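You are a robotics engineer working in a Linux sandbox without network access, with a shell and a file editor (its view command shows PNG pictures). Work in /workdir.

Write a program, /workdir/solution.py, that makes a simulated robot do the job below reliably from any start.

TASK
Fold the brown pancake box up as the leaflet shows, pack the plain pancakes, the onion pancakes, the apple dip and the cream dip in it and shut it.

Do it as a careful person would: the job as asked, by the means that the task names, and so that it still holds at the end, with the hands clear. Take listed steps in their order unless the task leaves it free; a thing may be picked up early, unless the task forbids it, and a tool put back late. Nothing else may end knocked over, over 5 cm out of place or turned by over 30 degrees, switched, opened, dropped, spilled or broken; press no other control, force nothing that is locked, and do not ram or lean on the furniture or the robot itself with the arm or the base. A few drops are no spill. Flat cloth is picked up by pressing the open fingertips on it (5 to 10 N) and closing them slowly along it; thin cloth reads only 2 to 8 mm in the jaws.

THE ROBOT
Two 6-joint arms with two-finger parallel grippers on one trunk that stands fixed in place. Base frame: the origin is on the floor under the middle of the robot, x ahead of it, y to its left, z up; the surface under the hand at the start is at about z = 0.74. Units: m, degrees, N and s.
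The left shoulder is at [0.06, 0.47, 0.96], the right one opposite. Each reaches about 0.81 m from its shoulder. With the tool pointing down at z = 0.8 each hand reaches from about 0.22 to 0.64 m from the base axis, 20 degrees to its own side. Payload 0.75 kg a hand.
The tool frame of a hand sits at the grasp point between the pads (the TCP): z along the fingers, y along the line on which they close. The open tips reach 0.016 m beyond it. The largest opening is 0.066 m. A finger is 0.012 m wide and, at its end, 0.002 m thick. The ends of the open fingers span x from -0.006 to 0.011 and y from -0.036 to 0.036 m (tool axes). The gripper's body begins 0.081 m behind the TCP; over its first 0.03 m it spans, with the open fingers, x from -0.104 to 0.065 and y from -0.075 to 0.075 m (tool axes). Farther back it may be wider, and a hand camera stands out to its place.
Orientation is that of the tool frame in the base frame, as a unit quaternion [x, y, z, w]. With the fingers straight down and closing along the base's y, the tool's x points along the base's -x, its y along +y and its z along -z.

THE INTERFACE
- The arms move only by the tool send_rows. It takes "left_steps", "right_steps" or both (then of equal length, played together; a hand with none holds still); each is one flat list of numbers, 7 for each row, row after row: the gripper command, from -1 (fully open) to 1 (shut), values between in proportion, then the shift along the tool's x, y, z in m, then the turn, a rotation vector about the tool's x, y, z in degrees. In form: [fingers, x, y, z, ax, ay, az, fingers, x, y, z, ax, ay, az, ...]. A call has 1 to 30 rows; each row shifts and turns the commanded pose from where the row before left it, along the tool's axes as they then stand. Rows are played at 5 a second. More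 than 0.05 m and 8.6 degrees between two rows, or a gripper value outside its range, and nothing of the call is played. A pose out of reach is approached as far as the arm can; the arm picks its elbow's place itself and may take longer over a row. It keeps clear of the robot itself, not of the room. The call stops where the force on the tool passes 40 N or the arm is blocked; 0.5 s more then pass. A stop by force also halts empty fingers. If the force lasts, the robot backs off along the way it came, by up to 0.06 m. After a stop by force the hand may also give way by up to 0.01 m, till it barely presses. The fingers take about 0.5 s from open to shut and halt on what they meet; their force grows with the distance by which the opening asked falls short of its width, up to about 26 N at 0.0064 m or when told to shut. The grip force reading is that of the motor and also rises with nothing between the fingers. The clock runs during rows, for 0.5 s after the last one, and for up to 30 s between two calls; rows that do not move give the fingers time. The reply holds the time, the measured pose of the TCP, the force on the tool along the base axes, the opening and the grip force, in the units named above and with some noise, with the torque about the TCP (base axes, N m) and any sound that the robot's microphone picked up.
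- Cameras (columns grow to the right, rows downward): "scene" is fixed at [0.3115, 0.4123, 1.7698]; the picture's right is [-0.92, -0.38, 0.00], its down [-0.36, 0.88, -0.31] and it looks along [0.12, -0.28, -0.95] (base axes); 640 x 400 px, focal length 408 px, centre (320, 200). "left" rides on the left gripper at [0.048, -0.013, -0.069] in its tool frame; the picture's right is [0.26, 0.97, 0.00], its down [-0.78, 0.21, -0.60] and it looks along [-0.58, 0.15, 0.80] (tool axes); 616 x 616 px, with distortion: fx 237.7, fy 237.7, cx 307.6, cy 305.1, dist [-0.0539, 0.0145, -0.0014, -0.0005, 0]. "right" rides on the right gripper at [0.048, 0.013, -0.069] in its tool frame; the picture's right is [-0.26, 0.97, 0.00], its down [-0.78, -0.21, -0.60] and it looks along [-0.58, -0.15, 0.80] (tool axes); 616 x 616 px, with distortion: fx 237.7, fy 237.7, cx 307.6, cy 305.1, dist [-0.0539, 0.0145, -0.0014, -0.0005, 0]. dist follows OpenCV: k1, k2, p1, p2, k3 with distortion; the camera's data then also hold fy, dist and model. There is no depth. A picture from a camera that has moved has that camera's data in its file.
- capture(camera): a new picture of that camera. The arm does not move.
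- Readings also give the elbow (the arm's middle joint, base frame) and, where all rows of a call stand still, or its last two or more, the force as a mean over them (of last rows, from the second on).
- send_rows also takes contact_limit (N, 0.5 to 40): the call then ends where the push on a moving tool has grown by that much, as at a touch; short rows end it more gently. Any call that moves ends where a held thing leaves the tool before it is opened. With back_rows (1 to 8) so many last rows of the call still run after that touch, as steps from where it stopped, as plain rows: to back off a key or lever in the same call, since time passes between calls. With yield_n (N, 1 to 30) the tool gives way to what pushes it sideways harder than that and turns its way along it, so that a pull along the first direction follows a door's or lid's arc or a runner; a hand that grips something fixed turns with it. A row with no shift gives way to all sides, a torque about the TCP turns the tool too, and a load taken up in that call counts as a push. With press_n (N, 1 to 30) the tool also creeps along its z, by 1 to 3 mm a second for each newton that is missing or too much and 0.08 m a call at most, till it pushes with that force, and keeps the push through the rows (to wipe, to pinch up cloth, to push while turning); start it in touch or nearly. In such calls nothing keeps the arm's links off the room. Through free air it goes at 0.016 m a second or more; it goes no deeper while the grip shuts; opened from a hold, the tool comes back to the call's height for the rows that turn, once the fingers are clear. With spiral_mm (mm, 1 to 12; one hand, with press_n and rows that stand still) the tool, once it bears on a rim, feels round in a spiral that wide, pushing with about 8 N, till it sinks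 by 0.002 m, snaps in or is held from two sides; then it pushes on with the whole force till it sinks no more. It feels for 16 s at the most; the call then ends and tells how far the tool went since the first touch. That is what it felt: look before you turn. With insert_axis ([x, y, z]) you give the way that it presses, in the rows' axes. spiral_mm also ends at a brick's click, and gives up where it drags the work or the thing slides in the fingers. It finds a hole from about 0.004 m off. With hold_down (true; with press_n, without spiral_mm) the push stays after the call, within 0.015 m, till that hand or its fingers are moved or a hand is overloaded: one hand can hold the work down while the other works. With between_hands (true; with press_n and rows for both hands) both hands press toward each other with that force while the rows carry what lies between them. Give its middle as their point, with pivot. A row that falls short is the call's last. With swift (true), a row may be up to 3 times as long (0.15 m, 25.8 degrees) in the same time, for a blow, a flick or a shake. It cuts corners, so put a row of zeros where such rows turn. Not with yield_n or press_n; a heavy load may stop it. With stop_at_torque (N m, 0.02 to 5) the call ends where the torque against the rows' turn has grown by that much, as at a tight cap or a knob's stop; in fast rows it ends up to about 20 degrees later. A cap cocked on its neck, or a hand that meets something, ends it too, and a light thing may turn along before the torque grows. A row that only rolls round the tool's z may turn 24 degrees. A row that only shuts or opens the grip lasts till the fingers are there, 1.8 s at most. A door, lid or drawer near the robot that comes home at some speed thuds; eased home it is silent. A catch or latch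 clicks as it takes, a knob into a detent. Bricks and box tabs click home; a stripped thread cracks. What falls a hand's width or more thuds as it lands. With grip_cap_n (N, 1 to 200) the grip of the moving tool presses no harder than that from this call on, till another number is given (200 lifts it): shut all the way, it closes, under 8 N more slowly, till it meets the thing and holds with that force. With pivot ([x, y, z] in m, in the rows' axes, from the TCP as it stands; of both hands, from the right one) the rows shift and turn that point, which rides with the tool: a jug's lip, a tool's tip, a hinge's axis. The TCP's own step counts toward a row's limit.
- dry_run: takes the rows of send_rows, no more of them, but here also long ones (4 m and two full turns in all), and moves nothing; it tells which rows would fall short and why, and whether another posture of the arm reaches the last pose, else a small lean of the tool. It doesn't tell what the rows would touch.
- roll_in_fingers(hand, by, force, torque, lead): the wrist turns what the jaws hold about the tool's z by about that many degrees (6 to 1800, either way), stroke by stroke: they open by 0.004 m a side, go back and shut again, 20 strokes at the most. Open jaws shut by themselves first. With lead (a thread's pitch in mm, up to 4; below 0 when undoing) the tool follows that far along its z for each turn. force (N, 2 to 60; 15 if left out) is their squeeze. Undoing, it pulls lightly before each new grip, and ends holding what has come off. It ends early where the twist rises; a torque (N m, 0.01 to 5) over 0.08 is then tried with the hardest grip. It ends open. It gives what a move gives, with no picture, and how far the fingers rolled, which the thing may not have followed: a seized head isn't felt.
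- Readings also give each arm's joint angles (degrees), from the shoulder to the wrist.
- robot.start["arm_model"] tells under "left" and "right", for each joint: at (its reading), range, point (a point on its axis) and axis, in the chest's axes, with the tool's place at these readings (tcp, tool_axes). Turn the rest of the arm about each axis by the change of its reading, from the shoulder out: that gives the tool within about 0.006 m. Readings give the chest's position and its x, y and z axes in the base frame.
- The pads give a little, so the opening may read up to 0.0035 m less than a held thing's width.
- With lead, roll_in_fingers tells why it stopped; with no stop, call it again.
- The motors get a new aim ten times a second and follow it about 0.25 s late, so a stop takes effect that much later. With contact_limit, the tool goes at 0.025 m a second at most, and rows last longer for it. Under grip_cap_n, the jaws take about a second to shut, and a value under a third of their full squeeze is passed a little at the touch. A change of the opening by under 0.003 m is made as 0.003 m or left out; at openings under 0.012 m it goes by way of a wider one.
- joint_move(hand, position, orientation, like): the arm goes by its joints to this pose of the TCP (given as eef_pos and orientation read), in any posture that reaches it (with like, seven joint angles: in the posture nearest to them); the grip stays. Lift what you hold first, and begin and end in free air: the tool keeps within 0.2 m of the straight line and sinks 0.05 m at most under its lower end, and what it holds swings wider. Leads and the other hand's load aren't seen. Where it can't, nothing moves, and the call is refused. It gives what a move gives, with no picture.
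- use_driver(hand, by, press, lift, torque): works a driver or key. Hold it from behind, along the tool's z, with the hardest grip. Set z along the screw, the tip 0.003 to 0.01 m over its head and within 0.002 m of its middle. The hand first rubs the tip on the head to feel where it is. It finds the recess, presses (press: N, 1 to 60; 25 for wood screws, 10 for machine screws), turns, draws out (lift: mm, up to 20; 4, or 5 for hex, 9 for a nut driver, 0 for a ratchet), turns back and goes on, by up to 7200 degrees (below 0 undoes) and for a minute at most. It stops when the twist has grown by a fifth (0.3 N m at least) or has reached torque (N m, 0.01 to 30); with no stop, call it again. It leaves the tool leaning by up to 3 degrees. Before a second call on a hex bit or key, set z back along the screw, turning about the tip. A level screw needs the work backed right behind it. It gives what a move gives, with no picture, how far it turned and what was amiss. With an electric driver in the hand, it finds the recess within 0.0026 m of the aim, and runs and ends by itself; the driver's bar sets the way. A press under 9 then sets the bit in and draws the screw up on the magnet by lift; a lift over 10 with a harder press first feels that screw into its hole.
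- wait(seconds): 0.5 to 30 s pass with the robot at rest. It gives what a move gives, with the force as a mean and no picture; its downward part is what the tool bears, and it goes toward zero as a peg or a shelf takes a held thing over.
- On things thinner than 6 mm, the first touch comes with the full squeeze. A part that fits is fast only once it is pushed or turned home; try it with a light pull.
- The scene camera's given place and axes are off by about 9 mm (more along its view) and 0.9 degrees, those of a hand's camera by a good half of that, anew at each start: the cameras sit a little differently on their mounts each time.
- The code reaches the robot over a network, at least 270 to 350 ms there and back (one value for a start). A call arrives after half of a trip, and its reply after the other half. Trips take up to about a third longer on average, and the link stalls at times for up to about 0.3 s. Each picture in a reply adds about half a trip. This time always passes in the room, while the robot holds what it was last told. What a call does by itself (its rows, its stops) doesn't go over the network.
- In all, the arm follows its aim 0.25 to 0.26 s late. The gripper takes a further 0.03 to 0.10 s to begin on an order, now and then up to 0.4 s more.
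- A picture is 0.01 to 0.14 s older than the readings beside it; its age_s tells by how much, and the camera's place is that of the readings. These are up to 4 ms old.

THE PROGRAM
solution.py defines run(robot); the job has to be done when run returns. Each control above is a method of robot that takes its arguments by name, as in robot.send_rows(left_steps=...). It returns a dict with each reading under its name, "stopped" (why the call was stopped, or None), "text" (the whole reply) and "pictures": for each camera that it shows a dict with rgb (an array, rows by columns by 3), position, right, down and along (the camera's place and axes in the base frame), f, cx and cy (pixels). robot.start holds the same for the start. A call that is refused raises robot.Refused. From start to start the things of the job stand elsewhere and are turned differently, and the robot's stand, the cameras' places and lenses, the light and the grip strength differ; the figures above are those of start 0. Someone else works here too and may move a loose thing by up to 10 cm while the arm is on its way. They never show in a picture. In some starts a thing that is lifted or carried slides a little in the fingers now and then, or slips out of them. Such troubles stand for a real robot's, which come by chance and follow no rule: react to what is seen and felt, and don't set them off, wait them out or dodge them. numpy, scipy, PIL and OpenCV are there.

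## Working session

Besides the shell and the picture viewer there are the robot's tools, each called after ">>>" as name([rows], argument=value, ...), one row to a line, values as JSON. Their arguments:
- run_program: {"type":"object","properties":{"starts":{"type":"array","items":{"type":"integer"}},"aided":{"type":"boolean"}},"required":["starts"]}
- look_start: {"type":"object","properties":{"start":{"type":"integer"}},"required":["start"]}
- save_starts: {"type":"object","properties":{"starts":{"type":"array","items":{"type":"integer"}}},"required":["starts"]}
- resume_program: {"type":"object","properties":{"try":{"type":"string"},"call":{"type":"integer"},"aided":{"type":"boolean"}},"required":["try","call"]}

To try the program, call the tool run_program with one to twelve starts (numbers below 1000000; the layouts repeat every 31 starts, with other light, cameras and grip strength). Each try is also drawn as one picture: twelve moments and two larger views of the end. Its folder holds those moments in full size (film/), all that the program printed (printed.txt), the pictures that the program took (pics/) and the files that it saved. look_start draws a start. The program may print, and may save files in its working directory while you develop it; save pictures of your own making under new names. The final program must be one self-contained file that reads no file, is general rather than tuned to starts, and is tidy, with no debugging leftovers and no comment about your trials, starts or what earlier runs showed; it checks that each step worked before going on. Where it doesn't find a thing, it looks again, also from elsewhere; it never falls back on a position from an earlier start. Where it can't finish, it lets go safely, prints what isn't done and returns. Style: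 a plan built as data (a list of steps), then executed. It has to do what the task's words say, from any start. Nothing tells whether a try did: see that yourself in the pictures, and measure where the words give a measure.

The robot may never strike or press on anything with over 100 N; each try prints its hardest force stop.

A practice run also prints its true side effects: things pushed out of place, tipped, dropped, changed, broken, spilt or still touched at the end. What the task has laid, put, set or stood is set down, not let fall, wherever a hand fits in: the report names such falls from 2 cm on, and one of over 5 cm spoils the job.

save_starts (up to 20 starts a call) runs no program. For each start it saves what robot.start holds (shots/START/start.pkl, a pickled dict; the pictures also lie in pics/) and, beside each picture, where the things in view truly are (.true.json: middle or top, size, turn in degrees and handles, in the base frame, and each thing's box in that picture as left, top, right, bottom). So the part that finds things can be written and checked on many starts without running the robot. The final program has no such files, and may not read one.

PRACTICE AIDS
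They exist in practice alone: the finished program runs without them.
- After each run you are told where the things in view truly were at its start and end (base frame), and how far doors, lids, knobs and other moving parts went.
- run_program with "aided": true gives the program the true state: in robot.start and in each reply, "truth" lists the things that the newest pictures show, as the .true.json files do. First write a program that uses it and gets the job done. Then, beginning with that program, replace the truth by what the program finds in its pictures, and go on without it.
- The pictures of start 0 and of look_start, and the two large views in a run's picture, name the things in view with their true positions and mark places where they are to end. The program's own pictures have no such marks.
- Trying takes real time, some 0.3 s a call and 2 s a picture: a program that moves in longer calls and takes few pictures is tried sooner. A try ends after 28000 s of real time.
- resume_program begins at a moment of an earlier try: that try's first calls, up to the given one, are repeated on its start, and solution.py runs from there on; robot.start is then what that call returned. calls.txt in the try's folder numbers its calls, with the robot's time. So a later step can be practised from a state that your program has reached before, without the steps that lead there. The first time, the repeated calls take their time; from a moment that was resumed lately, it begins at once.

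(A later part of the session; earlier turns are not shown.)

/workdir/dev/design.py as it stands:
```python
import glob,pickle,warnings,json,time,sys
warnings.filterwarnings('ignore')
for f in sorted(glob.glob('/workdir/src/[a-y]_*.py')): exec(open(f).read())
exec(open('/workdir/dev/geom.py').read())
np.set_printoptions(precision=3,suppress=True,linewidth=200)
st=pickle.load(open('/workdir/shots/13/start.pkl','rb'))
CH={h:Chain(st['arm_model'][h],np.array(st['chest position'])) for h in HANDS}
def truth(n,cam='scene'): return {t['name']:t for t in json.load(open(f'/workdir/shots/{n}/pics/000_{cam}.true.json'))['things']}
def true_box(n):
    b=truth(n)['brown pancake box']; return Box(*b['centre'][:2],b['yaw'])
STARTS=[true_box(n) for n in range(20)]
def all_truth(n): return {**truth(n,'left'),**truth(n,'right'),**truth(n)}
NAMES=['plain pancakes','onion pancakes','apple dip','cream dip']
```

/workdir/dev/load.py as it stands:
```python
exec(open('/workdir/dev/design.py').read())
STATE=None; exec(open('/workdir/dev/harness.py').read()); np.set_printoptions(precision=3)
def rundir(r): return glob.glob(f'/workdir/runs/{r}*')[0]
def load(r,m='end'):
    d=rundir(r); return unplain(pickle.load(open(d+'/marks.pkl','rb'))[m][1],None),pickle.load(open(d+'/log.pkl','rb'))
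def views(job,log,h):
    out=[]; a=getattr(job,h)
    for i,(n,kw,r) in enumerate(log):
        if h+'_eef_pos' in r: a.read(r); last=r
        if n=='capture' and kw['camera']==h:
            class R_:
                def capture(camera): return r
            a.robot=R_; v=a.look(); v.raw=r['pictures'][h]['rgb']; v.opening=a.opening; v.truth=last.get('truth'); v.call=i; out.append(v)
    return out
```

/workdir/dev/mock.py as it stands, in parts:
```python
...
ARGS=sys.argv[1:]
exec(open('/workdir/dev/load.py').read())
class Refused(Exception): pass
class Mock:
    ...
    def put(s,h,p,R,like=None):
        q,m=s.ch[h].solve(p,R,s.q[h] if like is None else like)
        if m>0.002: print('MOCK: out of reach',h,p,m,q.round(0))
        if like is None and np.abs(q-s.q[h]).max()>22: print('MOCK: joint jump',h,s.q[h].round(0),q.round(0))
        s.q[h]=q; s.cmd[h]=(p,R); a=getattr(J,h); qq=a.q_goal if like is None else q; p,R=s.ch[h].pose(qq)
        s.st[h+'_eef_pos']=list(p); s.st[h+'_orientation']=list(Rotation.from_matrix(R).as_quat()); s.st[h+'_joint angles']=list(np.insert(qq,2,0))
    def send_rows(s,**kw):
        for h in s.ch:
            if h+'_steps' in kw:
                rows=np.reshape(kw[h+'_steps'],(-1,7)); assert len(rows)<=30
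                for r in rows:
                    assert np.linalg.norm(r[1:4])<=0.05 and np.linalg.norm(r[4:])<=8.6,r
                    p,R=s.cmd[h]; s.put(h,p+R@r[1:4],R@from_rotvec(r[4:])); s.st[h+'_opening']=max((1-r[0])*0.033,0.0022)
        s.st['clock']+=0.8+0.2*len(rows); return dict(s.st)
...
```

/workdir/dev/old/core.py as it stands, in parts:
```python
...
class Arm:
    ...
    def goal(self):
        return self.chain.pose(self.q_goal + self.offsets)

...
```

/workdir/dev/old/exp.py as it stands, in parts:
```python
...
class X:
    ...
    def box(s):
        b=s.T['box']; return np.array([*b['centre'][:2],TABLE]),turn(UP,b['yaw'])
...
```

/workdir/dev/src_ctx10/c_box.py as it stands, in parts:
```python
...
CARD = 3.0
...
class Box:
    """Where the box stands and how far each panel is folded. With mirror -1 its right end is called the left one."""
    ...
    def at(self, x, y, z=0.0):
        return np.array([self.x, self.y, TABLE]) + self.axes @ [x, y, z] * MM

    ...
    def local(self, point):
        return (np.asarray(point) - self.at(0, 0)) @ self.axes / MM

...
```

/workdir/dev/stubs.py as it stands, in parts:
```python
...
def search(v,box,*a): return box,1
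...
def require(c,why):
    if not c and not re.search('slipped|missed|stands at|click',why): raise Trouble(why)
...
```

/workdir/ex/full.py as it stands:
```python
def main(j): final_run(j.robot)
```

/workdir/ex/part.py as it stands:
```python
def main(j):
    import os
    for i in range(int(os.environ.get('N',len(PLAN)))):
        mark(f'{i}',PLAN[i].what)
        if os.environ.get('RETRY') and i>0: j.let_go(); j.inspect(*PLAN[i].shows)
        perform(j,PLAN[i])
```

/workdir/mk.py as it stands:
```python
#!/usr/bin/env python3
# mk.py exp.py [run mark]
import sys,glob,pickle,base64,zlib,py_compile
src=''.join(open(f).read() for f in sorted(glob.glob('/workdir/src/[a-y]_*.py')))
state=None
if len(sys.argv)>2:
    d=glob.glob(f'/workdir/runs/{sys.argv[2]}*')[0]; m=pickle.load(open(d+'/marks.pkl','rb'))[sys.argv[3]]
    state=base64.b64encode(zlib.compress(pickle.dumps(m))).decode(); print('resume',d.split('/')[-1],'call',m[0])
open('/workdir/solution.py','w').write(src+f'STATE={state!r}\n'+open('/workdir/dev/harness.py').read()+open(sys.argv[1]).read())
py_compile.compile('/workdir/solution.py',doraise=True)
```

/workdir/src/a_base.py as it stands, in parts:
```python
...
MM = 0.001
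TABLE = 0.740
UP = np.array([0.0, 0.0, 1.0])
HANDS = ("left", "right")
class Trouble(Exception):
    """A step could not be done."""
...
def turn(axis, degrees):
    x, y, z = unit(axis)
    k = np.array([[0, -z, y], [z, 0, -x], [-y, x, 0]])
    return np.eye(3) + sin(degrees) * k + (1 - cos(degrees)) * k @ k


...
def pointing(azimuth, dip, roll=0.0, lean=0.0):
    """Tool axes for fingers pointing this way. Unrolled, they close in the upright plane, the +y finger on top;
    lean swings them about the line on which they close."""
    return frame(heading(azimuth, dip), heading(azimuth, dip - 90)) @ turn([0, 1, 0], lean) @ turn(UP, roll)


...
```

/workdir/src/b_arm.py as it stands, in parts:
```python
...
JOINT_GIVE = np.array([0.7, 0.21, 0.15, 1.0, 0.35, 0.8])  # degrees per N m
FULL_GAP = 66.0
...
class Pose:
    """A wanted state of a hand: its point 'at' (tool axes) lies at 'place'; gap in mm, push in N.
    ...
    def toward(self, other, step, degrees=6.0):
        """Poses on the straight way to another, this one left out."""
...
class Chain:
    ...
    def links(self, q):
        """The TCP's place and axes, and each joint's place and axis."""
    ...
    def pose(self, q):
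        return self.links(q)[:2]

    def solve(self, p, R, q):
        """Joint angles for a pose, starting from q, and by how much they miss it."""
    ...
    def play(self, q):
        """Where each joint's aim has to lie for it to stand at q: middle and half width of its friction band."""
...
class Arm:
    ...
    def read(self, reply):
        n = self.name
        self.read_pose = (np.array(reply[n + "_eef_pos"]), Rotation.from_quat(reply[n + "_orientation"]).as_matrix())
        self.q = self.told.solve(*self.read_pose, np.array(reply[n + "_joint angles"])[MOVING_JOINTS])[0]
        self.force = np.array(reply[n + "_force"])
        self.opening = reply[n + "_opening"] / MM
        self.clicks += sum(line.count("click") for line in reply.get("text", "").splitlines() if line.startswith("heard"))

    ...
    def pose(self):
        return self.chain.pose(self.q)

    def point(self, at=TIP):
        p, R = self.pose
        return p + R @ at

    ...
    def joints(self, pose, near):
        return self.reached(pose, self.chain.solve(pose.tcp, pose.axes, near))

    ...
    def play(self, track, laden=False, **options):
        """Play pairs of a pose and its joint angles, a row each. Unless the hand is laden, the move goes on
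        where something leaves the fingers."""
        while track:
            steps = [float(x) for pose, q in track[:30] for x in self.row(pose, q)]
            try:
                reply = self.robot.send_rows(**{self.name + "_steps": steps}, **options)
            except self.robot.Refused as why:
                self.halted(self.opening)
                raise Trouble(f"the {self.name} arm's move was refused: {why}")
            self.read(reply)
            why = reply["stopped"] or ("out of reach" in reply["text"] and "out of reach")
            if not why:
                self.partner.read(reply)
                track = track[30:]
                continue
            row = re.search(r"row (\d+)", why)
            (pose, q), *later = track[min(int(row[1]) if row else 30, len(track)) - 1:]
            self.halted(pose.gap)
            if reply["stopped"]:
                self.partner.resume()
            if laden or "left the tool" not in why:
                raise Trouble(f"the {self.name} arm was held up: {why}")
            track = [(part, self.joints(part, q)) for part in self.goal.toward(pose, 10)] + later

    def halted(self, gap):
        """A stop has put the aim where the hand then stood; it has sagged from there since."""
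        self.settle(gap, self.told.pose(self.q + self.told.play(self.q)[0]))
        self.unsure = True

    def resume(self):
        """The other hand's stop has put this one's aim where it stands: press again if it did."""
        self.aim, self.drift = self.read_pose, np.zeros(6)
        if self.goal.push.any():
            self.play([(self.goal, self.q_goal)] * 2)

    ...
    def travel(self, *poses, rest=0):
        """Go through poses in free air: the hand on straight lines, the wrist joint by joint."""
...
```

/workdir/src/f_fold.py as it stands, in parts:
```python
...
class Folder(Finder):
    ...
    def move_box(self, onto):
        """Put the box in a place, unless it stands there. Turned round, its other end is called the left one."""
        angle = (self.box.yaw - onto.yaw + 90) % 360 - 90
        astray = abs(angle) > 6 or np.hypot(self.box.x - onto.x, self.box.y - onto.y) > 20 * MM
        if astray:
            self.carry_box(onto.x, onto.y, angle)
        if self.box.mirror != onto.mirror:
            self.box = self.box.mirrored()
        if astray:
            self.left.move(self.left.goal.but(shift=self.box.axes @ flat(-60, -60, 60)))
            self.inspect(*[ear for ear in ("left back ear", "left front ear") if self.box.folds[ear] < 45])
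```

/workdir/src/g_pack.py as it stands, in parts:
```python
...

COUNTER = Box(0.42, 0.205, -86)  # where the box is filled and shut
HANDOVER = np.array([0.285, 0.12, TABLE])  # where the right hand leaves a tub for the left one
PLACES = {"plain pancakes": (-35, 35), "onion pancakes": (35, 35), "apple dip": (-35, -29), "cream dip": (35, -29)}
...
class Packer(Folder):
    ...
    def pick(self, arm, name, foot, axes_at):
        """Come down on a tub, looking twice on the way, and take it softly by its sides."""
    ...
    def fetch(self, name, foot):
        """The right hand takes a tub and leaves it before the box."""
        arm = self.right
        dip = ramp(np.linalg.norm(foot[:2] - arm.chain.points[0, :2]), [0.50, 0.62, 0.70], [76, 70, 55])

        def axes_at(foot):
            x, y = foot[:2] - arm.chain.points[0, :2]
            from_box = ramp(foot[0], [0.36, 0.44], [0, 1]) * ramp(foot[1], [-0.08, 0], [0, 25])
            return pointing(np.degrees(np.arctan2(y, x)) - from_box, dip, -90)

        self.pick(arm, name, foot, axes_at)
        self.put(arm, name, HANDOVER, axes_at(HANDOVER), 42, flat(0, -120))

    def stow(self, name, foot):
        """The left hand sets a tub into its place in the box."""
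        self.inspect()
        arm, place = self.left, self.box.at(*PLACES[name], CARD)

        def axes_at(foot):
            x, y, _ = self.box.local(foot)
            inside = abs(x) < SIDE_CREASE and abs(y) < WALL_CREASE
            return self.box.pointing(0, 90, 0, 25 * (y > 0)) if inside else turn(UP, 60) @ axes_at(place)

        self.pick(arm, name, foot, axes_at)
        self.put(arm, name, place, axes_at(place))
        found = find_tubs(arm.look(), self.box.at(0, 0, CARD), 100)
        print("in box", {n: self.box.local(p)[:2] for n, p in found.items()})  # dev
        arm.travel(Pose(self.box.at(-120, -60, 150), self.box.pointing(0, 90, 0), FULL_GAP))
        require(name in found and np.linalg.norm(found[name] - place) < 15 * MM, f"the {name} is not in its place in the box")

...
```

```bash
cd /workdir; python3 - <<'E'
def sub(f,a,b):
    s=open(f).read(); assert s.count(a)==1,(f,a,s.count(a)); open(f,'w').write(s.replace(a,b))
def between(f,a,b,new):
    s=open(f).read(); i=s.index(a); j=s.index(b,i) if b else len(s); open(f,'w').write(s[:i]+new+s[j:])
between('src/b_arm.py','        while track:\n','    def halted(','''        while track:
            rows, track = track[:30], track[30:]
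            steps = [float(x) for pose, q in rows for x in self.row(pose, q)]
            try:
                reply = self.robot.send_rows(**{self.name + "_steps": steps}, **options)
            except self.robot.Refused as why:
                self.halted(self.opening)
                raise Trouble(f"the {self.name} arm's move was refused: {why}")
            self.read(reply)
            why, miss = reply["stopped"], np.linalg.norm(self.miss)
            if why:
                row = re.search(r"row (\\d+)", why)
                (pose, q), *later = rows[min(int(row[1]) if row else 30, len(rows)) - 1:]
                self.halted(pose.gap)
                self.partner.resume()
                require("left the tool" in why and not laden, f"the {self.name} arm was held up: {why}")
                track = [(part, self.joints(part, q)) for part in self.goal.toward(pose, 10)] + later + track
            elif "out of reach" in reply["text"]:
                self.halted(self.goal.gap)
                require(miss < 7 * MM, f"the {self.name} arm does not get to its place")
            self.partner.read(reply)

''')
sub('src/g_pack.py','COUNTER = Box(0.42,','COUNTER = Box(0.425,')
sub('src/g_pack.py','[0.285, 0.12, TABLE]','[0.287, 0.12, TABLE]')
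sub('src/g_pack.py','turn(UP, 60) @ axes_at(place)','turn(UP, 80) @ axes_at(place)')
sub('src/g_pack.py','''        arm, place = self.left, self.box.at(*PLACES[name], CARD)

''','''        arm, place = self.left, self.box.at(*PLACES[name], CARD)
        aside = Pose(self.box.at(-120, -70, 150), self.box.pointing(0, 90, 0), FULL_GAP)

''')
sub('src/g_pack.py','''        self.pick(arm, name, foot, axes_at)
        self.put(arm, name, place''','''        arm.travel(aside)
        self.pick(arm, name, foot, axes_at)
        self.put(arm, name, place''')
sub('src/g_pack.py','arm.travel(Pose(self.box.at(-120, -60, 150), self.box.pointing(0, 90, 0), FULL_GAP))','arm.travel(aside)')
E
T=1 LIM=22 python3 dev/mock.py ex/part.py 13 2>&1 | grep -E '^  !|MOCK|TROUB|Error' | cut -c1-170; echo RETRY; RETRY=1 T=1 LIM=12 python3 dev/mock.py ex/part.py 13 2>&1 | grep -E '^  !|MOCK|TROUB|Error' | grep -v LIMIT | cut -c1-170
```

```text
  ! 10 l perform:77/square_ear:238 left wing:21(rail@30/40)
  ! 15 l perform:77/press_side:300 left inner:6(tip@12/13) tuck:15(d405@3/13) lid:22(rail@12/13)
  ! 16 l move_box:337/carry_box:319 tuck:12(d405@13/15)
  ! 17 r perform:75/hold:130 right wing:13(rail@4/5) LIMIT 6 [45. 64. 46. 60. 50. 92.]
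  ! 17 r perform:75/hold:132 right wing:13(rail@3/11) LIMIT 5 [45. 65. 45. 61. 50. 92.]
  ! 25 l perform:77/press_side:300 left inner:2(tip@7/13) tuck:9(rail@12/13) lid:15(rail@12/13) left wing:20(rail@12/13)
  ! 26 r perform:71/unhold:138 right wing:12(rail@0/9) LIMIT 5 [45. 65. 45. 61. 50. 92.]
  ! 26 l end_views:82/look_from:183 tuck:10(d405@24/41)
  ! 27 r fetch:79/put:61  LIMIT 6 [69. 64. 41. -0. 61. -0.]
  ! 27 r fetch:79/put:63 front wall:18(finger@0/3) LIMIT 6 [69. 64. 41. -0. 61. -0.]
  ! 27 r fetch:79/put:65 guard:21(rail@1/9) LIMIT 8 [69. 62. 43. -0. 61. -0.]
  ! 28 r fetch:79/put:58 guard:20(cam@17/26)
  ! 28 r fetch:79/put:58 guard:20(rail@1/3)
  ! 28 r fetch:79/put:61 guard:18(rail@8/10)
  ! 28 r fetch:79/put:63 front wall:20(finger@0/3) guard:18(rail@0/3)
  ! 28 r fetch:79/put:65 guard:17(rail@0/9)
  ! 29 r fetch:79/put:61 guard:21(rail@8/10)
  ! 29 r fetch:79/put:63 front wall:19(finger@0/3) guard:21(rail@0/3)
  ! 29 r fetch:79/put:65 guard:20(rail@1/9)
  ! 30 r fetch:79/put:58 guard:20(cam@19/29)
  ! 30 r fetch:79/put:58 guard:21(rail@1/3)
  ! 30 r fetch:79/put:61 guard:20(rail@8/10)
  ! 30 r fetch:79/put:63 front wall:19(finger@0/3) guard:20(rail@0/3)
  ! 30 r fetch:79/put:65 guard:19(rail@1/9)
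  ! 31 l perform:77/bend_tuck:11 tuck:18(tip@36/39)
RETRY
  ! 15 l perform:77/press_side:300 left inner:4(tip@23/26) tuck:2(d405@19/26)
  ! 25 l perform:77/press_side:300 left inner:2(tip@23/26) tuck:9(rail@25/26)
  ! 26 l end_views:82/look_from:183 tuck:10(d405@24/41)
```

```bash
cd /workdir; sed -i 's/flat(-60, -60, 60)/flat(-80, -75, 60)/' src/f_fold.py; for s in 9 1 11 2 0 5; do (N=4 T=1 LIM=20 python3 dev/mock.py ex/part.py $s 2>&1 | grep -E '^  !|MOCK|TROUB|Error' | cut -c1-190 | sed "s/^/$s/") & done; wait; N=4 LIM=10 python3 dev/mock.py ex/part.py 13 2>&1 | grep -E '^  ! 3' | cut -c1-170;  T=1 LIM=16 python3 dev/mock.py ex/part.py 13 2>&1 | grep -E '^  ! (16|26)|MOCK|TROUB|Error' | cut -c1-170; ./mk.py ex/full.py
```

```text
9  ! 2 l perform:77/raise_back_wall:105 left back ear:8(finger@8/9) left wing:18(cam@1/9) table:7(rail@0/9) LIMIT 5 [-11.  65.  58.  34. 107. 153.]
5  ! 2 l perform:77/raise_back_wall:97 table:5(finger@11/12) left wing:17(cam@11/12) LIMIT 5 [-13.  65.  58.  36. 106. 155.]
5  ! 2 l perform:77/raise_back_wall:105 left back ear:8(finger@4/5) left wing:18(cam@1/5) table:7(rail@0/5) LIMIT 8 [-11.  62.  63.  33. 105. 151.]
  ! 16 l move_box:337/carry_box:319 tuck:12(d405@13/15)
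  ! 26 r perform:71/unhold:138 right wing:12(rail@0/9) LIMIT 5 [45. 65. 45. 61. 50. 92.]
```

>>> run_program(starts=[9], aided=true)

```text
start 9: the program ran to its end; ended at 641 s after 255 calls; force stops 2, the hardest at 40 N; side effects: none; picture: runs/060_start9/film.png
truly, at the start (base frame, m): brown pancake box middle [0.449, 0.344, 0.741], turned -56.0 degrees; plain pancakes middle [0.49, 0.004, 0.757], turned -4.0 degrees; brown pancake box inside top [0.453, 0.347, 0.743], turned -56.0 degrees; onion pancakes middle [0.565, -0.098, 0.757], turned -4.0 degrees; apple dip middle [0.572, -0.002, 0.757], turned -4.0 degrees; cream dip middle [0.483, -0.092, 0.757], turned -4.0 degrees; brown pancake box front wall middle [0.366, 0.289, 0.741], turned to 0.0 degrees (shut 90.0, open 0.0); brown pancake box right front ear middle [0.439, 0.18, 0.741], turned to -0.0 degrees (shut 90.0, open 0.0); small red tray middle [0.528, -0.047, 0.746], turned -4.0 degrees; brown pancake box right outer wall middle [0.524, 0.232, 0.741], turned to 0.0 degrees (shut 90.0, open 0.0); brown pancake box right wall top middle [0.543, 0.203, 0.741], turned to 0.0 degrees (shut 90.0, open 0.0); brown pancake box left front ear middle [0.294, 0.399, 0.741], turned to -0.0 degrees (shut 90.0, open 0.0); brown pancake box right inner wall middle [0.562, 0.174, 0.741], turned to 0.0 degrees (shut 90.0, open 0.0); brown pancake box left outer wall middle [0.375, 0.457, 0.741], turned to 0.0 degrees (shut 90.0, open 0.0); brown pancake box back wall middle [0.533, 0.4, 0.741], turned to -0.0 degrees (shut 90.0, open 0.0); brown pancake box right back ear middle [0.604, 0.29, 0.741], turned to 0.0 degrees (shut 90.0, open 0.0)
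truly, at the end (base frame, m): brown pancake box middle [0.453, 0.297, 0.742], turned -90.0 degrees; plain pancakes middle [0.49, 0.004, 0.757], turned -4.0 degrees; brown pancake box inside top [0.457, 0.297, 0.743], turned -90.0 degrees; onion pancakes middle [0.565, -0.098, 0.757], turned -4.0 degrees; apple dip middle [0.572, -0.002, 0.757], turned -4.0 degrees; cream dip middle [0.483, -0.092, 0.757], turned -4.0 degrees; brown pancake box left front ear middle [0.374, 0.426, 0.772], turned to -16.7 degrees (shut 90.0, open 0.0); brown pancake box left inner wall middle [0.452, 0.498, 0.754], turned to 24.3 degrees (shut 90.0, open 0.0); brown pancake box left wall top middle [0.452, 0.467, 0.742], turned to -0.5 degrees (shut 90.0, open 0.0); brown pancake box left outer wall middle [0.452, 0.432, 0.742], turned to 0.1 degrees (shut 90.0, open 0.0); brown pancake box left back ear middle [0.537, 0.428, 0.768], turned to 6.7 degrees (shut 90.0, open 0.0); brown pancake box front wall middle [0.383, 0.296, 0.773], turned to 88.4 degrees (shut 90.0, open 0.0); brown pancake box left lid wing middle [0.602, 0.413, 0.846], turned to 0.3 degrees (shut 90.0, open 0.0); small red tray middle [0.528, -0.047, 0.746], turned -4.0 degrees; brown pancake box back wall middle [0.542, 0.297, 0.767], turned to 52.2 degrees (shut 90.0, open 0.0); brown pancake box lid middle [0.602, 0.298, 0.845], turned to 0.1 degrees (shut 90.0, open 0.0)
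truly, parts that move: brown pancake box front wall turns from 90 (shut) to 0 (open) degrees: 0 at the start, 0 to 150.2 on the way, 88.4 at the end; brown pancake box right front ear turns from 90 (shut) to 0 (open) degrees: -0 at the start, -36.2 to 0.6 on the way, -16.8 at the end; brown pancake box right outer wall turns from 90 (shut) to 0 (open) degrees: 0 at the start, -3.1 to 0.2 on the way, 0 at the end; brown pancake box right wall top turns from 90 (shut) to 0 (open) degrees: 0 at the start, -0.2 to 0.9 on the way, -0.1 at the end; brown pancake box left front ear turns from 90 (shut) to 0 (open) degrees: -0 at the start, -36.2 to 0.6 on the way, -16.7 at the end; brown pancake box right inner wall turns from 90 (shut) to 0 (open) degrees: 0 at the start, 0 to 1.5 on the way, 0.1 at the end; brown pancake box left outer wall turns from 90 (shut) to 0 (open) degrees: 0 at the start, 0 to 0.8 on the way, 0.1 at the end; brown pancake box back wall turns from 90 (shut) to 0 (open) degrees: -0 at the start, -0.6 to 57.4 on the way, 52.2 at the end

  fit [-2.8 -1.9 -0.2] [0.3 0.2 0.1] 215 clash 0.00 front wall 90+-0 back wall 51+-1
#196 looked l(-202,-18,120) e(-0.6,-0.3,0.0) F(4,-9,1) op66.0 | d(-2,3,0) bw=52 fw=88 lbe=7 lfe=-17 liw=24
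== 7''' crease the back wall #196 t=515 d(-2,3,0) bw=52 fw=88 lbe=7 lfe=-17 liw=24
#199 hold r(210,-23,2) e(-0.1,0.6,-1.3) F(6,-4,20) op60.0 | d(-3,3,0) bw~52 fw~88 lfe=-17 liw=24 rfe=-17
Could not crease the back wall: the left arm does not reach [0.63 0.53 0.88].
  fit [ 0.4  0.3 -0. ] [0.3 0.2 0.1] 200 clash 0.00 front wall 90+-0 back wall 51+-1
#213 looked l(-201,-21,120) e(-1.0,-0.6,-0.1) F(4,-8,1) op66.0 | d(-3,3,0) bw=52 fw=88 lbe=7 lfe=-17 liw=24
== 7'''' crease the back wall #213 t=553 d(-3,3,0) bw=52 fw=88 lbe=7 lfe=-17 liw=24
#216 hold r(210,-24,2) e(0.3,0.4,-1.3) F(2,-3,19) op60.0 | d(-3,3,0) bw~52 fw~88 lfe=-17 liw=24 rfe=-17
Could not crease the back wall: the left arm does not reach [0.63 0.53 0.87].
  fit [-0.   0.3 -0. ] [0.3 0.2 0.1] 230 clash 0.00 front wall 90+-0 back wall 52+-1
#230 looked l(-201,-19,120) e(-1.3,1.0,-0.3) F(4,-7,1) op66.0 | d(-3,3,0) bw=52 fw=88 lbe=7 lfe=-17 liw=24
== 7''''' crease the back wall #230 t=591 d(-3,3,0) bw=52 fw=88 lbe=7 lfe=-17 liw=24
#233 hold r(209,-26,2) e(-1.3,-2.0,-1.1) F(-3,1,18) op60.0 | d(-3,3,0) bw~52 fw~88 lfe=-17 liw=24 rfe=-17
Could not crease the back wall: the left arm does not reach [0.63 0.53 0.88].
  fit [ 0.1 -0.1  0. ] [0.3 0.2 0.1] 205 clash 0.00 front wall 90+-0 back wall 51+-1
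#247 looked l(-200,-19,120) e(-0.1,0.6,-0.2) F(4,-10,1) op66.0 | d(-3,3,0) bw=52 fw=88 lbe=7 lfe=-17 liw=24
Stopped, since 4 tries to crease the back wall have failed. Not done: crease the back wall; swing in the left back ear; swing in the left front ear; square the left back ear; square the left front ear; stand the long walls upright for the left end; raise the left outer wall; roll the left inner wall down; press the left tabs home; turn the box round; lift the right inner wall; swing in the right back ear; swing in the right front ear; square the right back ear; square the right front ear; stand the long walls upright for the right end; raise the right outer wall; roll the right inner wall down; press the right tabs home; turn the box back; pack the plain pancakes; pack the onion pancakes; pack the apple dip; pack the cream dip; bend the lid's end flap; bend the lid's left wing; bend the lid's right wing; lower the lid; shut the lid; take the hands away.
== end  #252 t=641 d(-3,3,0) bw=52 fw=88 lbe=7 lfe=-17 liw=24
```

```bash
cd /workdir; sed -n "1,/== 7'''/p" runs/060_start9/printed.txt | cut -c1-190
```

```text
== 0 find the flat box #0 t=0 d(-83,81,34) 
calib [ 0.04 -0.07 -0.29  0.84  0.48  1.88 -1.19  3.    0.02  4.69 -0.03 -0.21 -0.06 -5.84 -3.68  2.9 ] 1720
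left clash [0. 0. 0. 0. 0. 0. 0. 0.] box 0.44966633677905005 0.3424090750868715 -57.09753910887069
calib [  0.68   0.52  -0.61  -3.13   0.31   0.54   0.33  -3.45  -1.35  -0.92  -0.05   0.31   0.02  26.16 -50.2    6.3 ] 1366
right clash [0. 0. 0. 0. 0. 0.] box 0.4528875303538327 0.34044684744486936 -56.794504095803774
twist -0.3030350130669177 shift [-7.5   4.05  0.  ]
== 1 lift the left back ear #34 t=80 d(-2,-0,1) 
  fit [-0.6  0.3 -0.1] [0.4 0.2 0.1] 94 clash 0.00
#39 pinched l(-171,95,1) e(-5.6,0.7,1.1) F(-3,1,20) op53.6 | d(-4,-1,0) 
#40 raised l(-145,95,55) e(-3.9,1.1,3.0) F(-8,-4,18) op53.6 | d(-4,-1,0) lbe=52
#41 eased l(-163,95,32) e(-4.5,1.5,2.5) F(2,5,6) op53.6 | d(-4,-1,0) lbe=26
#43 off l(-152,93,107) e(-0.8,-0.7,-0.3) F(1,0,-7) op65.6 | d(-4,-1,0) lbe=21
  fit [ 1.1 -0.2 -0.4] [0.2 0.2 0. ] 511 clash 0.00 left back ear 23+-1
#49 looked l(-264,-9,222) e(-0.7,1.1,2.1) F(-0,-0,4) op65.6 | d(-1,-0,1) lbe=21
== 2 raise the back wall #49 t=114 d(-1,-0,1) lbe=21
  fit [ 0.1 -5.5  0.5] [0.3 0.5 0.1] 153 clash 0.04
#53 around l(-131,110,27) e(-4.6,3.7,1.5) F(0,14,-6) op43.6 | d(-7,0,0) lbe=21
#54 gripped l(-126,107,28) e(0.4,0.8,2.4) F(1,8,0) op1.6 | d(-0,3,0) lbe=41
#55 turned l(-126,105,29) e(1.2,-0.6,1.2) F(0,-16,4) op1.6 | d(1,-0,0) lbe=41
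#56 10 40 l(-127,101,35) e(0.8,-0.5,-0.0) F(-1,17,-8) op1.6 | d(1,-0,0) tilt1 bw=8 lbe=40
#57 25 27 l(-132,95,36) e(-0.3,-0.5,-0.4) F(-3,15,-7) op2.0 | d(1,1,1) tilt1 bw=21 lbe=27
#58 45 7 l(-134,94,36) e(1.6,1.5,1.7) F(-0,1,4) op2.0 | d(2,1,0) tilt2 bw=39 fw=2 lbe=8
#59 62 0 l(-134,86,38) e(1.9,-0.2,-0.1) F(-2,13,-7) op2.0 | d(2,-2,0) tilt2 bw=56 fw=2
#63 hold r(210,-25,2) e(0.1,-0.6,-1.4) F(1,-1,20) op60.0 | d(0,-4,-1) bw~60 fw~1 row=-2
#65 eased l(-135,78,38) e(1.2,-1.3,-1.4) F(2,-11,4) op1.6 | d(1,-3,-1) tilt1 bw~69 fw~1 lbe=6 row=-3
#67 released l(-182,-8,114) e(0.1,2.0,-0.8) F(-2,9,-6) op29.6 | d(1,-3,-1) bw~54 fw~1 lbe=6
  fit [-4.9 -3.4 -1.9] [0.2 0.1 0.1] 249 clash 0.00 back wall 54+-0
#71 looked l(-201,-22,121) e(1.3,-0.8,0.6) F(2,-3,3) op65.6 | d(-2,2,1) bw~54 fw~1 lbe=6
== 3 lift the left inner wall #71 t=165 d(-2,2,1) bw~54 fw~1 lbe=6
  fit [1.  0.2 0. ] [0.5 0.2 0.1] 61 clash 0.00 back wall 54+-0
#76 pinched l(-239,-31,1) e(-1.5,0.8,0.5) F(-2,-3,27) op66.0 | d(-5,1,1) bw~54 fw~1 lbe=6
#77 raised l(-215,-31,53) e(-0.6,1.4,1.9) F(-4,-2,22) op62.8 | d(-5,1,1) bw~54 fw~1 lbe=6 liw=55
#78 eased l(-235,-31,30) e(-3.6,1.2,1.2) F(-1,6,11) op60.4 | d(-5,1,1) bw~54 fw~1 lbe=6 liw=28
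#80 off l(-223,-34,106) e(0.6,-2.4,-1.3) F(-0,-0,-8) op65.6 | d(-5,1,1) bw~54 fw~1 lbe=6 liw=24
  fit [-1.3  2.6 -0. ] [0.2 0.2 0.1] 227 clash 0.00 left inner 24+-2 back wall 54+-1
#84 looked l(-195,-19,119) e(2.3,-0.3,-1.0) F(4,-8,2) op65.6 | d(-2,2,1) bw~54 fw~1 lbe=6 liw=24
== 4 lift the front wall #84 t=200 d(-2,2,1) bw~54 fw~1 lbe=6 liw=24
  fit [ 2.5 -0.8  0.3] [0.2 0.5 0.1] 66 clash 0.00 back wall 58+-2
#89 pinched l(58,-137,1) e(2.8,-6.0,0.9) F(-5,-8,26) op59.6 | d(-3,-2,1) bw=54
#90 raised l(58,-118,48) e(3.1,-4.4,3.0) F(-6,-11,26) op59.6 | d(-3,-2,1) bw=54 fw=46
#91 eased l(58,-132,27) e(2.7,-5.2,2.7) F(3,1,13) op59.6 | d(-3,-2,1) bw=54 fw=23
#93 off l(56,-119,102) e(1.2,0.3,-1.2) F(2,0,-6) op65.6 | d(-3,-2,1) bw=54 fw=20
  fit [-4.5  0.3 -0.3] [0.2 0.2 0.1] 211 clash 0.00 front wall 19+-1 back wall 54+-1
#97 looked l(-198,-18,119) e(0.8,-0.8,-0.6) F(4,-8,1) op65.6 | d(-2,2,1) bw~54 fw~20 liw=24
== 5 raise the front wall #97 t=238 d(-2,2,1) bw~54 fw~20 liw=24
#99 behind l(57,-139,16) e(2.3,-1.4,1.2) F(1,1,5) op43.6 | d(-2,2,1) bw=54 fw=20
#101 bent l(57,-37,40) e(2.4,-4.0,0.7) F(-5,-9,7) op43.6 | d(-2,4,-0) bw=54 fw=128
#103 eased l(57,-85,62) e(1.6,0.1,0.6) F(6,6,-5) op43.6 | d(-2,4,-0) bw=54 fw=73
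  fit [ 2.5 -0.  -0.6] [0.4 0.2 0.1] 200 clash 0.00 front wall 67+-1 back wall 54+-1
#109 looked l(-200,-26,122) e(-0.3,-1.3,1.5) F(3,-8,2) op65.6 | d(-2,2,1) bw~54 fw~66 liw=24
== 6 crease the front wall #109 t=278 d(-2,2,1) bw~54 fw~66 liw=24
#111 behind l(56,-113,55) e(1.1,-1.5,2.1) F(0,1,5) op43.6 | d(-2,2,1) bw=54 fw=66
#112 over l(56,-33,36) e(1.4,-5.1,1.1) F(-8,-10,8) op44.0 | d(-2,2,1) bw=54 fw=136
#113 STOP stopped in row 17 (left hand): the force on the tool passed its limit at 40 N (the readings are from after the stop); the commanded pose is now the measured one
Could not crease the front wall: the left arm was held up: stopped in row 17 (left hand): the force on the tool passed its limit at 40 N (the readings are from after the stop); the commanded
  fit [-16.2   6.2  -6.5] [0.3 0.6 0.1] 86 clash 0.06 front wall 143+-5 back wall 44+-1
#130 looked l(-191,-27,120) e(0.0,-1.0,0.4) F(6,-8,2) op65.6 | d(6,19,7) bw=54 fw=86 lbe=6 lfe=-12 liw=24
== 6' crease the front wall #130 t=330 d(6,19,7) bw=54 fw=86 lbe=6 lfe=-12 liw=24
#133 hold r(211,-24,1) e(0.9,-0.1,-2.3) F(2,-2,19) op60.0 | d(6,19,7) bw~54 fw~86 lbe=6 lfe=-12 liw=24 rfe=-12
#135 behind l(56,-101,60) e(1.1,-1.1,0.3) F(-1,-2,2) op43.6 | d(6,19,7) bw=54 fw=86 lfe=-12 rfe=-12
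#136 over l(56,-30,36) e(1.4,-2.2,1.1) F(-5,-9,4) op44.0 | d(6,19,7) bw=54 fw=115 lfe=-12 rfe=-12
#137 bent l(50,-28,15) e(-4.6,-6.9,-9.3) F(-5,-13,22) op44.0 | d(6,19,7) bw=54 fw=144 lfe=-18 rfe=-18
#139 eased l(56,-84,61) e(0.8,1.4,0.1) F(7,10,-5) op43.6 | d(8,28,5) bw=53 fw=85 lfe=-12 rfe=-12
  fit [26.5 -7.3  4. ] [0.4 0.2 0.1] 191 clash 0.00 front wall 86+-0 left front ear -12+-0 back wall 52+-1
#145 looked l(-209,-33,119) e(0.1,-0.8,-1.0) F(4,-8,1) op65.6 | d(-2,3,1) bw~53 fw~84 lbe=7 lfe=-12 liw=24 rfe=-12
#147 behind l(56,-100,57) e(1.0,0.1,-1.8) F(0,2,5) op43.6 | d(-2,3,1) bw=53 fw=84 lfe=-12 rfe=-12
#148 over l(57,-31,35) e(1.8,-2.9,-0.7) F(-5,-9,6) op44.0 | d(-2,3,1) bw=53 fw=139 lfe=-12 rfe=-12
#149 STOP stopped in row 18 (left hand): the force on the tool passed its limit at 40 N (the readings are from after the stop); the commanded pose is now the measured one
Could not crease the front wall: the left arm was held up: stopped in row 18 (left hand): the force on the tool passed its limit at 40 N (the readings are from after the stop); the commanded
  fit [-12.6  -3.9  -0.3] [0.2 0.5 0.2] 139 clash 0.15 front wall 136+-5 back wall 57+-1
#166 looked l(-203,-11,119) e(-0.2,-2.2,-1.1) F(4,-7,1) op66.0 | d(-2,23,-1) bw=52 fw=88 lbe=7 lfe=-17 liw=24
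== 6'' crease the front wall #166 t=431 d(-2,23,-1) bw=52 fw=88 lbe=7 lfe=-17 liw=24
#169 hold r(211,-24,1) e(1.0,-0.2,-2.3) F(0,-1,18) op60.0 | d(-2,23,-1) bw~52 fw~88 lfe=-17 liw=24 rfe=-17
#171 behind l(56,-100,62) e(0.8,-0.1,2.4) F(2,1,6) op43.6 | d(-2,23,-1) bw=52 fw=89 lfe=-17 rfe=-17
#172 over l(57,-30,36) e(1.9,-1.5,1.2) F(-6,-8,6) op44.0 | d(-2,23,-1) bw=52 fw=120 lfe=-17 rfe=-17
#173 bent l(50,-28,16) e(-5.4,-7.2,-8.6) F(-6,-14,22) op44.0 | d(-2,23,-1) bw=52 fw=147 lfe=-25 rfe=-25
#175 eased l(55,-85,61) e(0.0,0.7,-0.6) F(7,9,-5) op44.0 | d(-1,29,-3) bw=52 fw=88 lfe=-17 rfe=-17
  fit [ 2.8  5.1 -0.4] [0.7 0.6 0.3] 23 clash 0.69 front wall 87+-8 left front ear -26+-8 back wall 58+-5
scan left front ear 24
  fit [11.  -3.   1.9] [0.3 0.6 0.2] 56 clash 0.31 front wall 103+-0 left front ear 24+-8 back wall 59+-4
  fit [1.  1.1 1.2] [0.1 0.2 0. ] 512 clash 0.03 front wall 88+-0 left front ear -16+-0 back wall 52+-0
#187 looked l(-267,-154,223) e(-2.6,0.1,3.1) F(0,0,5) op66.0 | d(-1,-0,0) bw=52 fw=88 lfe=-17 rfe=-17
== 7'' crease the back wall #187 t=494 d(-1,-0,0) bw=52 fw=88 lfe=-17 rfe=-17
Could not crease the back wall: the left arm does not reach [0.63 0.53 0.88].
  fit [-2.8 -1.9 -0.2] [0.3 0.2 0.1] 215 clash 0.00 front wall 90+-0 back wall 51+-1
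#196 looked l(-202,-18,120) e(-0.6,-0.3,0.0) F(4,-9,1) op66.0 | d(-2,3,0) bw=52 fw=88 lbe=7 lfe=-17 liw=24
== 7''' crease the back wall #196 t=515 d(-2,3,0) bw=52 fw=88 lbe=7 lfe=-17 liw=24
```

```bash
cd /workdir; cat > dev/calls.py <<'E'
import sys
ARGS=sys.argv[1:]
exec(open('/workdir/dev/load.py').read())
job,L=load(ARGS[0],ARGS[1]); n0=int(ARGS[4]) if len(ARGS)>4 else 0; B=job.box; T={}
for i,(n,kw,r) in enumerate(L):
    for t in r.get('truth',[]): T[t['name'].replace('brown pancake box','').strip() or 'box']=t
    if int(ARGS[2])<=i+n0<=int(ARGS[3]) and 'left_eef_pos' in r:
        s=f'{i+n0} {n[:4]} '+' '.join(f'{k[0]}{len(v)//7}' for k,v in kw.items() if 'steps' in k)
        for h in HANDS:
            a=getattr(job,h); a.read(r); s+=f' | {h[0]} {B.local(a.point()).round(0).astype(int)} F{(a.force@B.axes).round(0).astype(int)} op{a.opening:.0f}'
        b=T.get('box'); s+=f" | box {B.local([*b['centre'][:2],TABLE])[:2].round(0)} {b['yaw']} "+' '.join(f"{''.join(w[0] for w in k.split())}={T[k]['now']:.0f}" for k in ARGS[5:] if k in T)
        print(s)
        if r.get('stopped'): print('    ',[l[:300] for l in r['text'].splitlines() if not l.startswith(('left','right','chest','clock'))])
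E
python3 dev/calls.py 060 6 110 120 0 'front wall' 'left front ear'; python3 dev/calls.py 060 "6'" 147 156 0 'front wall' 'left front ear'; grep -B1 -A1 -E 'bent' runs/057*/printed.txt runs/058*/printed.txt | cut -c1-170
```

```text
110 send l27 | l [ 55 -90 107] F[-6 -5  2] op44 | r [204 -12   4] F[ 1 -1 20] op60 | box [-3.  2.] -84.0 fw=66 lfe=0
111 send l7 | l [ 56 -89  46] F[0 1 5] op44 | r [204 -12   4] F[ 1 -1 20] op60 | box [-3.  2.] -84.0 fw=66 lfe=0
112 send l30 | l [ 57 -12  43] F[ -8 -10   8] op44 | r [204 -12   4] F[ 1  0 20] op60 | box [-3.  2.] -84.0 fw=136 lfe=0
113 send l19 | l [56 -5 35] F[-3 -2  5] op44 | r [204 -12   5] F[1 0 1] op60 | box [-2.  3.] -84.0 fw=148 lfe=0
     ['stops so far: 1, the hardest at 40 N', 'stopped in row 17 (left hand): the force on the tool passed its limit at 40 N (the readings are from after the stop); the commanded pose is now the measured one']
114 send r2 | l [57 -5 36] F[-2 -1  6] op44 | r [204 -12   5] F[-10  11   3] op60 | box [-2.  3.] -84.0 fw=148 lfe=0
115 send l1 | l [57 -5 36] F[-2 -2  5] op44 | r [204 -12   5] F[-8  9  4] op60 | box [-2.  3.] -84.0 fw=148 lfe=0
116 send l3 | l [56 -4 37] F[ 0 -1  4] op66 | r [204 -12   5] F[-8  8  4] op60 | box [-2.  3.] -84.0 fw=144 lfe=0
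117 send l8 | l [ 56 -32 106] F[ 2  2 -7] op66 | r [204 -12   5] F[-8  8  4] op60 | box [-2.  4.] -84.0 fw=86 lfe=0
118 join  | l [ 55 -32 106] F[-1 -1  0] op66 | r [204 -12   5] F[-8  7  4] op60 | box [-2.  4.] -84.0 fw=86 lfe=0
119 send l4 | l [ 58 -32 264] F[ 2  2 -5] op66 | r [204 -12   5] F[-7  6  4] op60 | box [-2.  4.] -84.0 fw=86 lfe=0
120 send l15 | l [-277 -102  222] F[0 1 4] op66 | r [204 -12   5] F[-5  6  5] op60 | box [-2.  4.] -84.0 fw=86 lfe=-12
147 send l6 | l [ 68 -45  48] F[0 2 5] op44 | r [207 -23   4] F[ 3 -2 20] op60 | box [ 4. 29.] -86.0 fw=84 lfe=-12
148 send l25 | l [64 20 41] F[ -5 -10   6] op44 | r [207 -23   4] F[ 2 -1 18] op60 | box [ 4. 29.] -86.0 fw=139 lfe=-12
149 send l25 | l [63 27 33] F[-1 -2  6] op44 | r [207 -22   4] F[0 1 3] op60 | box [ 4. 31.] -87.0 fw=150 lfe=-36
     ['stops so far: 2, the hardest at 40 N', 'stopped in row 18 (left hand): the force on the tool passed its limit at 40 N (the readings are from after the stop); the commanded pose is now the measured one']
150 send r2 | l [64 27 33] F[0 0 4] op44 | r [207 -22   4] F[-7  5  5] op60 | box [ 4. 31.] -87.0 fw=150 lfe=-36
151 send l1 | l [64 27 34] F[ 1 -1  4] op44 | r [207 -22   4] F[-8  5  5] op60 | box [ 4. 31.] -87.0 fw=150 lfe=-36
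152 send l3 | l [64 28 35] F[ 1 -1  4] op66 | r [207 -22   4] F[-6  5  4] op60 | box [ 4. 31.] -87.0 fw=146 lfe=-27
153 send l8 | l [ 66   3 106] F[ 7  8 -6] op66 | r [207 -22   4] F[ 3 -1  6] op60 | box [ 5. 37.] -88.0 fw=88 lfe=-27
154 join  | l [ 64   2 105] F[2 3 3] op66 | r [207 -22   4] F[ 2 -2  5] op60 | box [ 5. 37.] -88.0 fw=88 lfe=-27
155 join  | l [ 63   0 103] F[-1 -2  2] op66 | r [207 -22   4] F[ 1 -1  4] op60 | box [ 5. 37.] -88.0 fw=88 lfe=-27
156 send l15 | l [-256 -114  223] F[0 1 4] op66 | r [207 -22   4] F[1 1 5] op60 | box [ 5. 37.] -88.0 fw=88 lfe=-17
runs/058_start2/printed.txt-#95 over l(56,-33,37) e(1.1,-4.8,1.3) F(-7,-11,6) op44.3 | d(-1,-6,0) bw=54 fw=136
runs/058_start2/printed.txt:#96 bent l(56,-25,27) e(1.1,-3.0,0.2) F(-5,-14,30) op43.5 | d(-1,-6,0) bw=54 fw=150 lfe=-28 rfe=-28
runs/058_start2/printed.txt-#98 eased l(54,-85,62) e(-1.0,0.5,0.7) F(8,9,-5) op43.9 | d(-1,-6,0) bw=54 fw=85 lfe=-13 rfe=-13
--
runs/058_start2/printed.txt-#106 over l(56,-30,36) e(0.6,-2.3,0.4) F(-5,-8,5) op44.1 | d(-1,-6,0) bw=54 fw=138 lfe=-13 rfe=-13
runs/058_start2/printed.txt:#107 bent l(54,-24,22) e(-0.6,-4.0,-0.2) F(-6,-14,30) op43.7 | d(-1,-6,0) bw=54 fw=155 lfe=-48 rfe=-48
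runs/058_start2/printed.txt-#109 eased l(54,-85,60) e(-1.2,0.5,-0.9) F(7,8,-5) op43.9 | d(-1,-6,0) bw=54 fw=90 lfe=-26 rfe=-26
--
runs/058_start2/printed.txt-#131 over l(-82,35,42) e(-4.5,5.5,4.0) F(-1,9,6) op0.0 | d(-2,-5,0) fw~90 bw=137 rbe=-2 rfe=-26
runs/058_start2/printed.txt:#132 bent l(-83,27,32) e(-4.6,3.1,0.0) F(-1,9,29) op0.0 | d(-2,-5,0) fw~90 bw=149 lbe=-28 lfe=-26 rbe=-28
runs/058_start2/printed.txt-#134 eased l(-136,112,138) e(-0.6,-1.7,-0.1) F(4,-14,2) op0.0 | d(-2,-10,1) bw~83 fw~90 lbe=-6 liw=22 rbe=-13 rfe=-26
--
runs/058_start2/printed.txt-#142 over l(-81,32,41) e(-2.6,2.5,3.0) F(-2,4,7) op0.0 | d(-1,-5,-0) fw~90 bw=139 lbe=-7 rbe=-13 rfe=-26
runs/058_start2/printed.txt:#143 bent l(-81,22,25) e(-2.6,2.0,0.1) F(1,11,26) op0.0 | d(-1,-5,-0) fw~90 bw=158 lbe=-59 lfe=-26 l=-5 rfe=-26
runs/058_start2/printed.txt-#145 eased l(-136,111,137) e(-0.7,-2.5,-0.8) F(3,-13,3) op0.0 | d(-3,-9,1) bw~92 fw~82 lbe=-33 liw=22 rbe=-33 rfe=-26
```

```bash
cd /workdir; cat > /tmp/t.py <<'E'
exec(open('/workdir/dev/load.py').read())
job,L=load('060','6'); a=job.right
for i in list(range(112,116))+list(range(120,128)):
    n,kw,r=L[i]
    if 'right_eef_pos' not in r: continue
    a.read(r); p,R,pts,ax=a.told.links(a.q); F=np.array(r['right_force']); M=np.array(r['right_moment'])
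    tau=((np.cross(p-pts,F)+M)*ax).sum(1)
    print(i,n,'q',a.q.round(2),'p',(p*1e3).round(1),'F',F,'off',(-tau*JOINT_GIVE).round(2))
    if 'right_steps' in kw: print('     ',np.reshape(kw['right_steps'],(-1,7))[:3].round(4).tolist())
a=load('060','6')[0].right
print('lead',a.lead,'goal',a.q_goal,'play',a.told.play(a.q_goal),'aim q',a.told.solve(*a.aim,a.q)[0])
print(L[114][2]['text'][-900:])
E
python3 /tmp/t.py
```

```text
112 send_rows q [ 49.15  61.69  54.42  36.52  36.49 124.2 ] p [440.9  78.3 761.2] F [-0.4 -0.9 20.4] off [ 0.14  2.8   1.09 -1.44  0.4  -0.13]
113 send_rows q [ 49.14  61.71  54.26  36.36  36.61 124.44] p [441.3  78.4 761.7] F [-0.1 -1.1  1.2] off [0.28 0.15 0.04 0.14 0.04 0.07]
114 send_rows q [ 49.14  61.72  54.25  36.36  36.6  124.43] p [441.3  78.4 761.6] F [ 9.6 10.6  3.4] off [ 0.83  1.02  0.77 -0.89  0.81 -0.16]
      [[-0.8182, -0.013, -0.0024, 0.0065, 0.5536, -1.5881, -0.8553], [-0.8182, -0.0, -0.0, 0.0, -0.0, 0.0, 0.0]]
115 send_rows q [ 49.18  61.65  54.41  36.28  36.38 124.45] p [441.3  78.4 761.6] F [7.8 8.5 4.1] off [ 0.73  1.02  0.7  -0.83  0.69 -0.16]
120 send_rows q [ 49.16  61.65  54.35  36.25  36.58 124.35] p [441.1  78.2 761.7] F [5.3 5.9 4.8] off [ 0.53  0.98  0.6  -0.77  0.55 -0.17]
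121 send_rows q [ 49.2   60.44  54.47  37.02  36.2  123.66] p [443.5  82.6 776.3] F [ 2.4  2.6 -7.2] off [ 0.36 -0.82 -0.22  0.3   0.14 -0.04]
      [[-0.8182, 0.0186, 0.0037, -0.0124, -0.8883, 2.0028, -0.3567], [-0.8182, 0.0078, 0.0015, -0.0048, -0.3444, 0.8817, -0.0561], [-0.8182, 0.0077, 0.0014, -0.0048, -0.3109, 0.8627, -0.0568]]
122 send_rows q [ 49.18  60.3   54.5   37.09  36.13 123.42] p [444.   82.9 777.9] F [ 6.8  5.5 -7.9] off [ 1.09 -0.82 -0.12  0.31  0.27 -0.06]
      [[-1.0, 0.0, 0.0, 0.0, 0.0, 0.0, 0.0], [-1.0, 0.0, 0.0, 0.0, 0.0, 0.0, 0.0], [-1.0, 0.0, 0.0, 0.0, 0.0, 0.0, 0.0]]
123 send_rows q [ 46.2   45.16  71.79  40.45  36.05 117.42] p [438.1  34.1 840.2] F [11.9 12.3 -5.8] off [ 0.92 -0.33  0.42 -0.06  0.86  0.08]
      [[-1.0, -0.0046, 0.0002, -0.009, 0.0826, -0.5004, 0.1929], [-1.0, 0.0001, -0.0, -0.0099, -0.0373, -0.0257, 0.0083], [-1.0, 0.0001, -0.0, -0.0099, -0.0318, -0.0233, 0.0051]]
124 joint_move q [ 46.14  46.42  72.51  40.27  36.07 117.28] p [434.1  28.7 821.7] F [ 0.3 -0.4  3.5] off [ 0.13  0.41  0.16 -0.2  -0.01 -0.03]
125 joint_move q [ 46.18  46.73  72.81  40.27  35.97 117.15] p [432.5  27.3 816.6] F [ 0.2 -0.8  4.3] off [ 0.19  0.51  0.19 -0.26 -0.01 -0.03]
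126 send_rows q [ 37.15  -1.06 101.33   3.1   79.22  36.76] p [ 333.6 -249.7 1008. ] F [ 0.3 -0.2  4. ] off [ 0.12  0.25  0.15 -0.1  -0.07 -0.05]
      [[-1.0, 0.0066, -0.0033, -0.0338, 0.6366, -0.9229, -7.1645], [-1.0, -0.0062, -0.0064, -0.0204, 1.5365, -2.0217, -6.3505], [-1.0, -0.0062, -0.0076, -0.0202, 1.5939, -1.8947, -6.3811]]
127 send_rows q [ 37.08  -1.02 101.46   3.11  79.05  36.68] p [ 333.9 -250.  1007.1] F [1. 1. 4.] off [-0.04  0.23  0.19 -0.15  0.01 -0.01]
lead [ 0.     2.265  0.917 -1.119  0.389  0.001] goal [ 49.134  61.504  54.587  36.899  36.423 123.386] play (array([ 0.   , -1.365, -0.493,  0.097, -0.015,  0.   ]), array([0.147, 0.897, 0.28 , 0.14 , 0.19 , 0.13 ])) aim q [ 49.281  63.3    55.292  35.737  36.986 123.257]
clock: 300.1
left_eef_pos: [0.4224, 0.2375, 0.7908]
left_orientation: [0.683, 0.713, 0.123, 0.1]
left_force: [-1.6, 2.2, 5.5]
left_moment: [-0.23, 0.14, 0.02]
left_opening: 0.0436
left_grasp_force: 0.1
left_joint angles: [38.6, 25.9, 0.0, 112.2, -25.4, 31.4, -28.4]
left_elbow: [0.2039, 0.355, 1.204]
right_eef_pos: [0.4413, 0.0784, 0.7616]
right_orientation: [0.722, 0.609, 0.238, -0.227]
right_force: [9.6, 10.6, 3.4]
right_moment: [0.04, 0.38, 0.04]
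right_opening: 0.06
right_grasp_force: 0.1
right_joint angles: [49.2, 61.7, 0.0, 54.3, 36.3, 36.5, 124.4]
right_elbow: [0.251, -0.249, 1.0501]
right joints allow a turn about the tool's z of: [50.0, -300.0]
chest position: [-0.0003, 0.0001, 0.9601]
chest axes: [[1.0, 0.0, 0.0003], [0.0, 1.0, 0.0], [-0.0003, 0.0, 1.0]]
stops so far: 1, the hardest at 40 N
```

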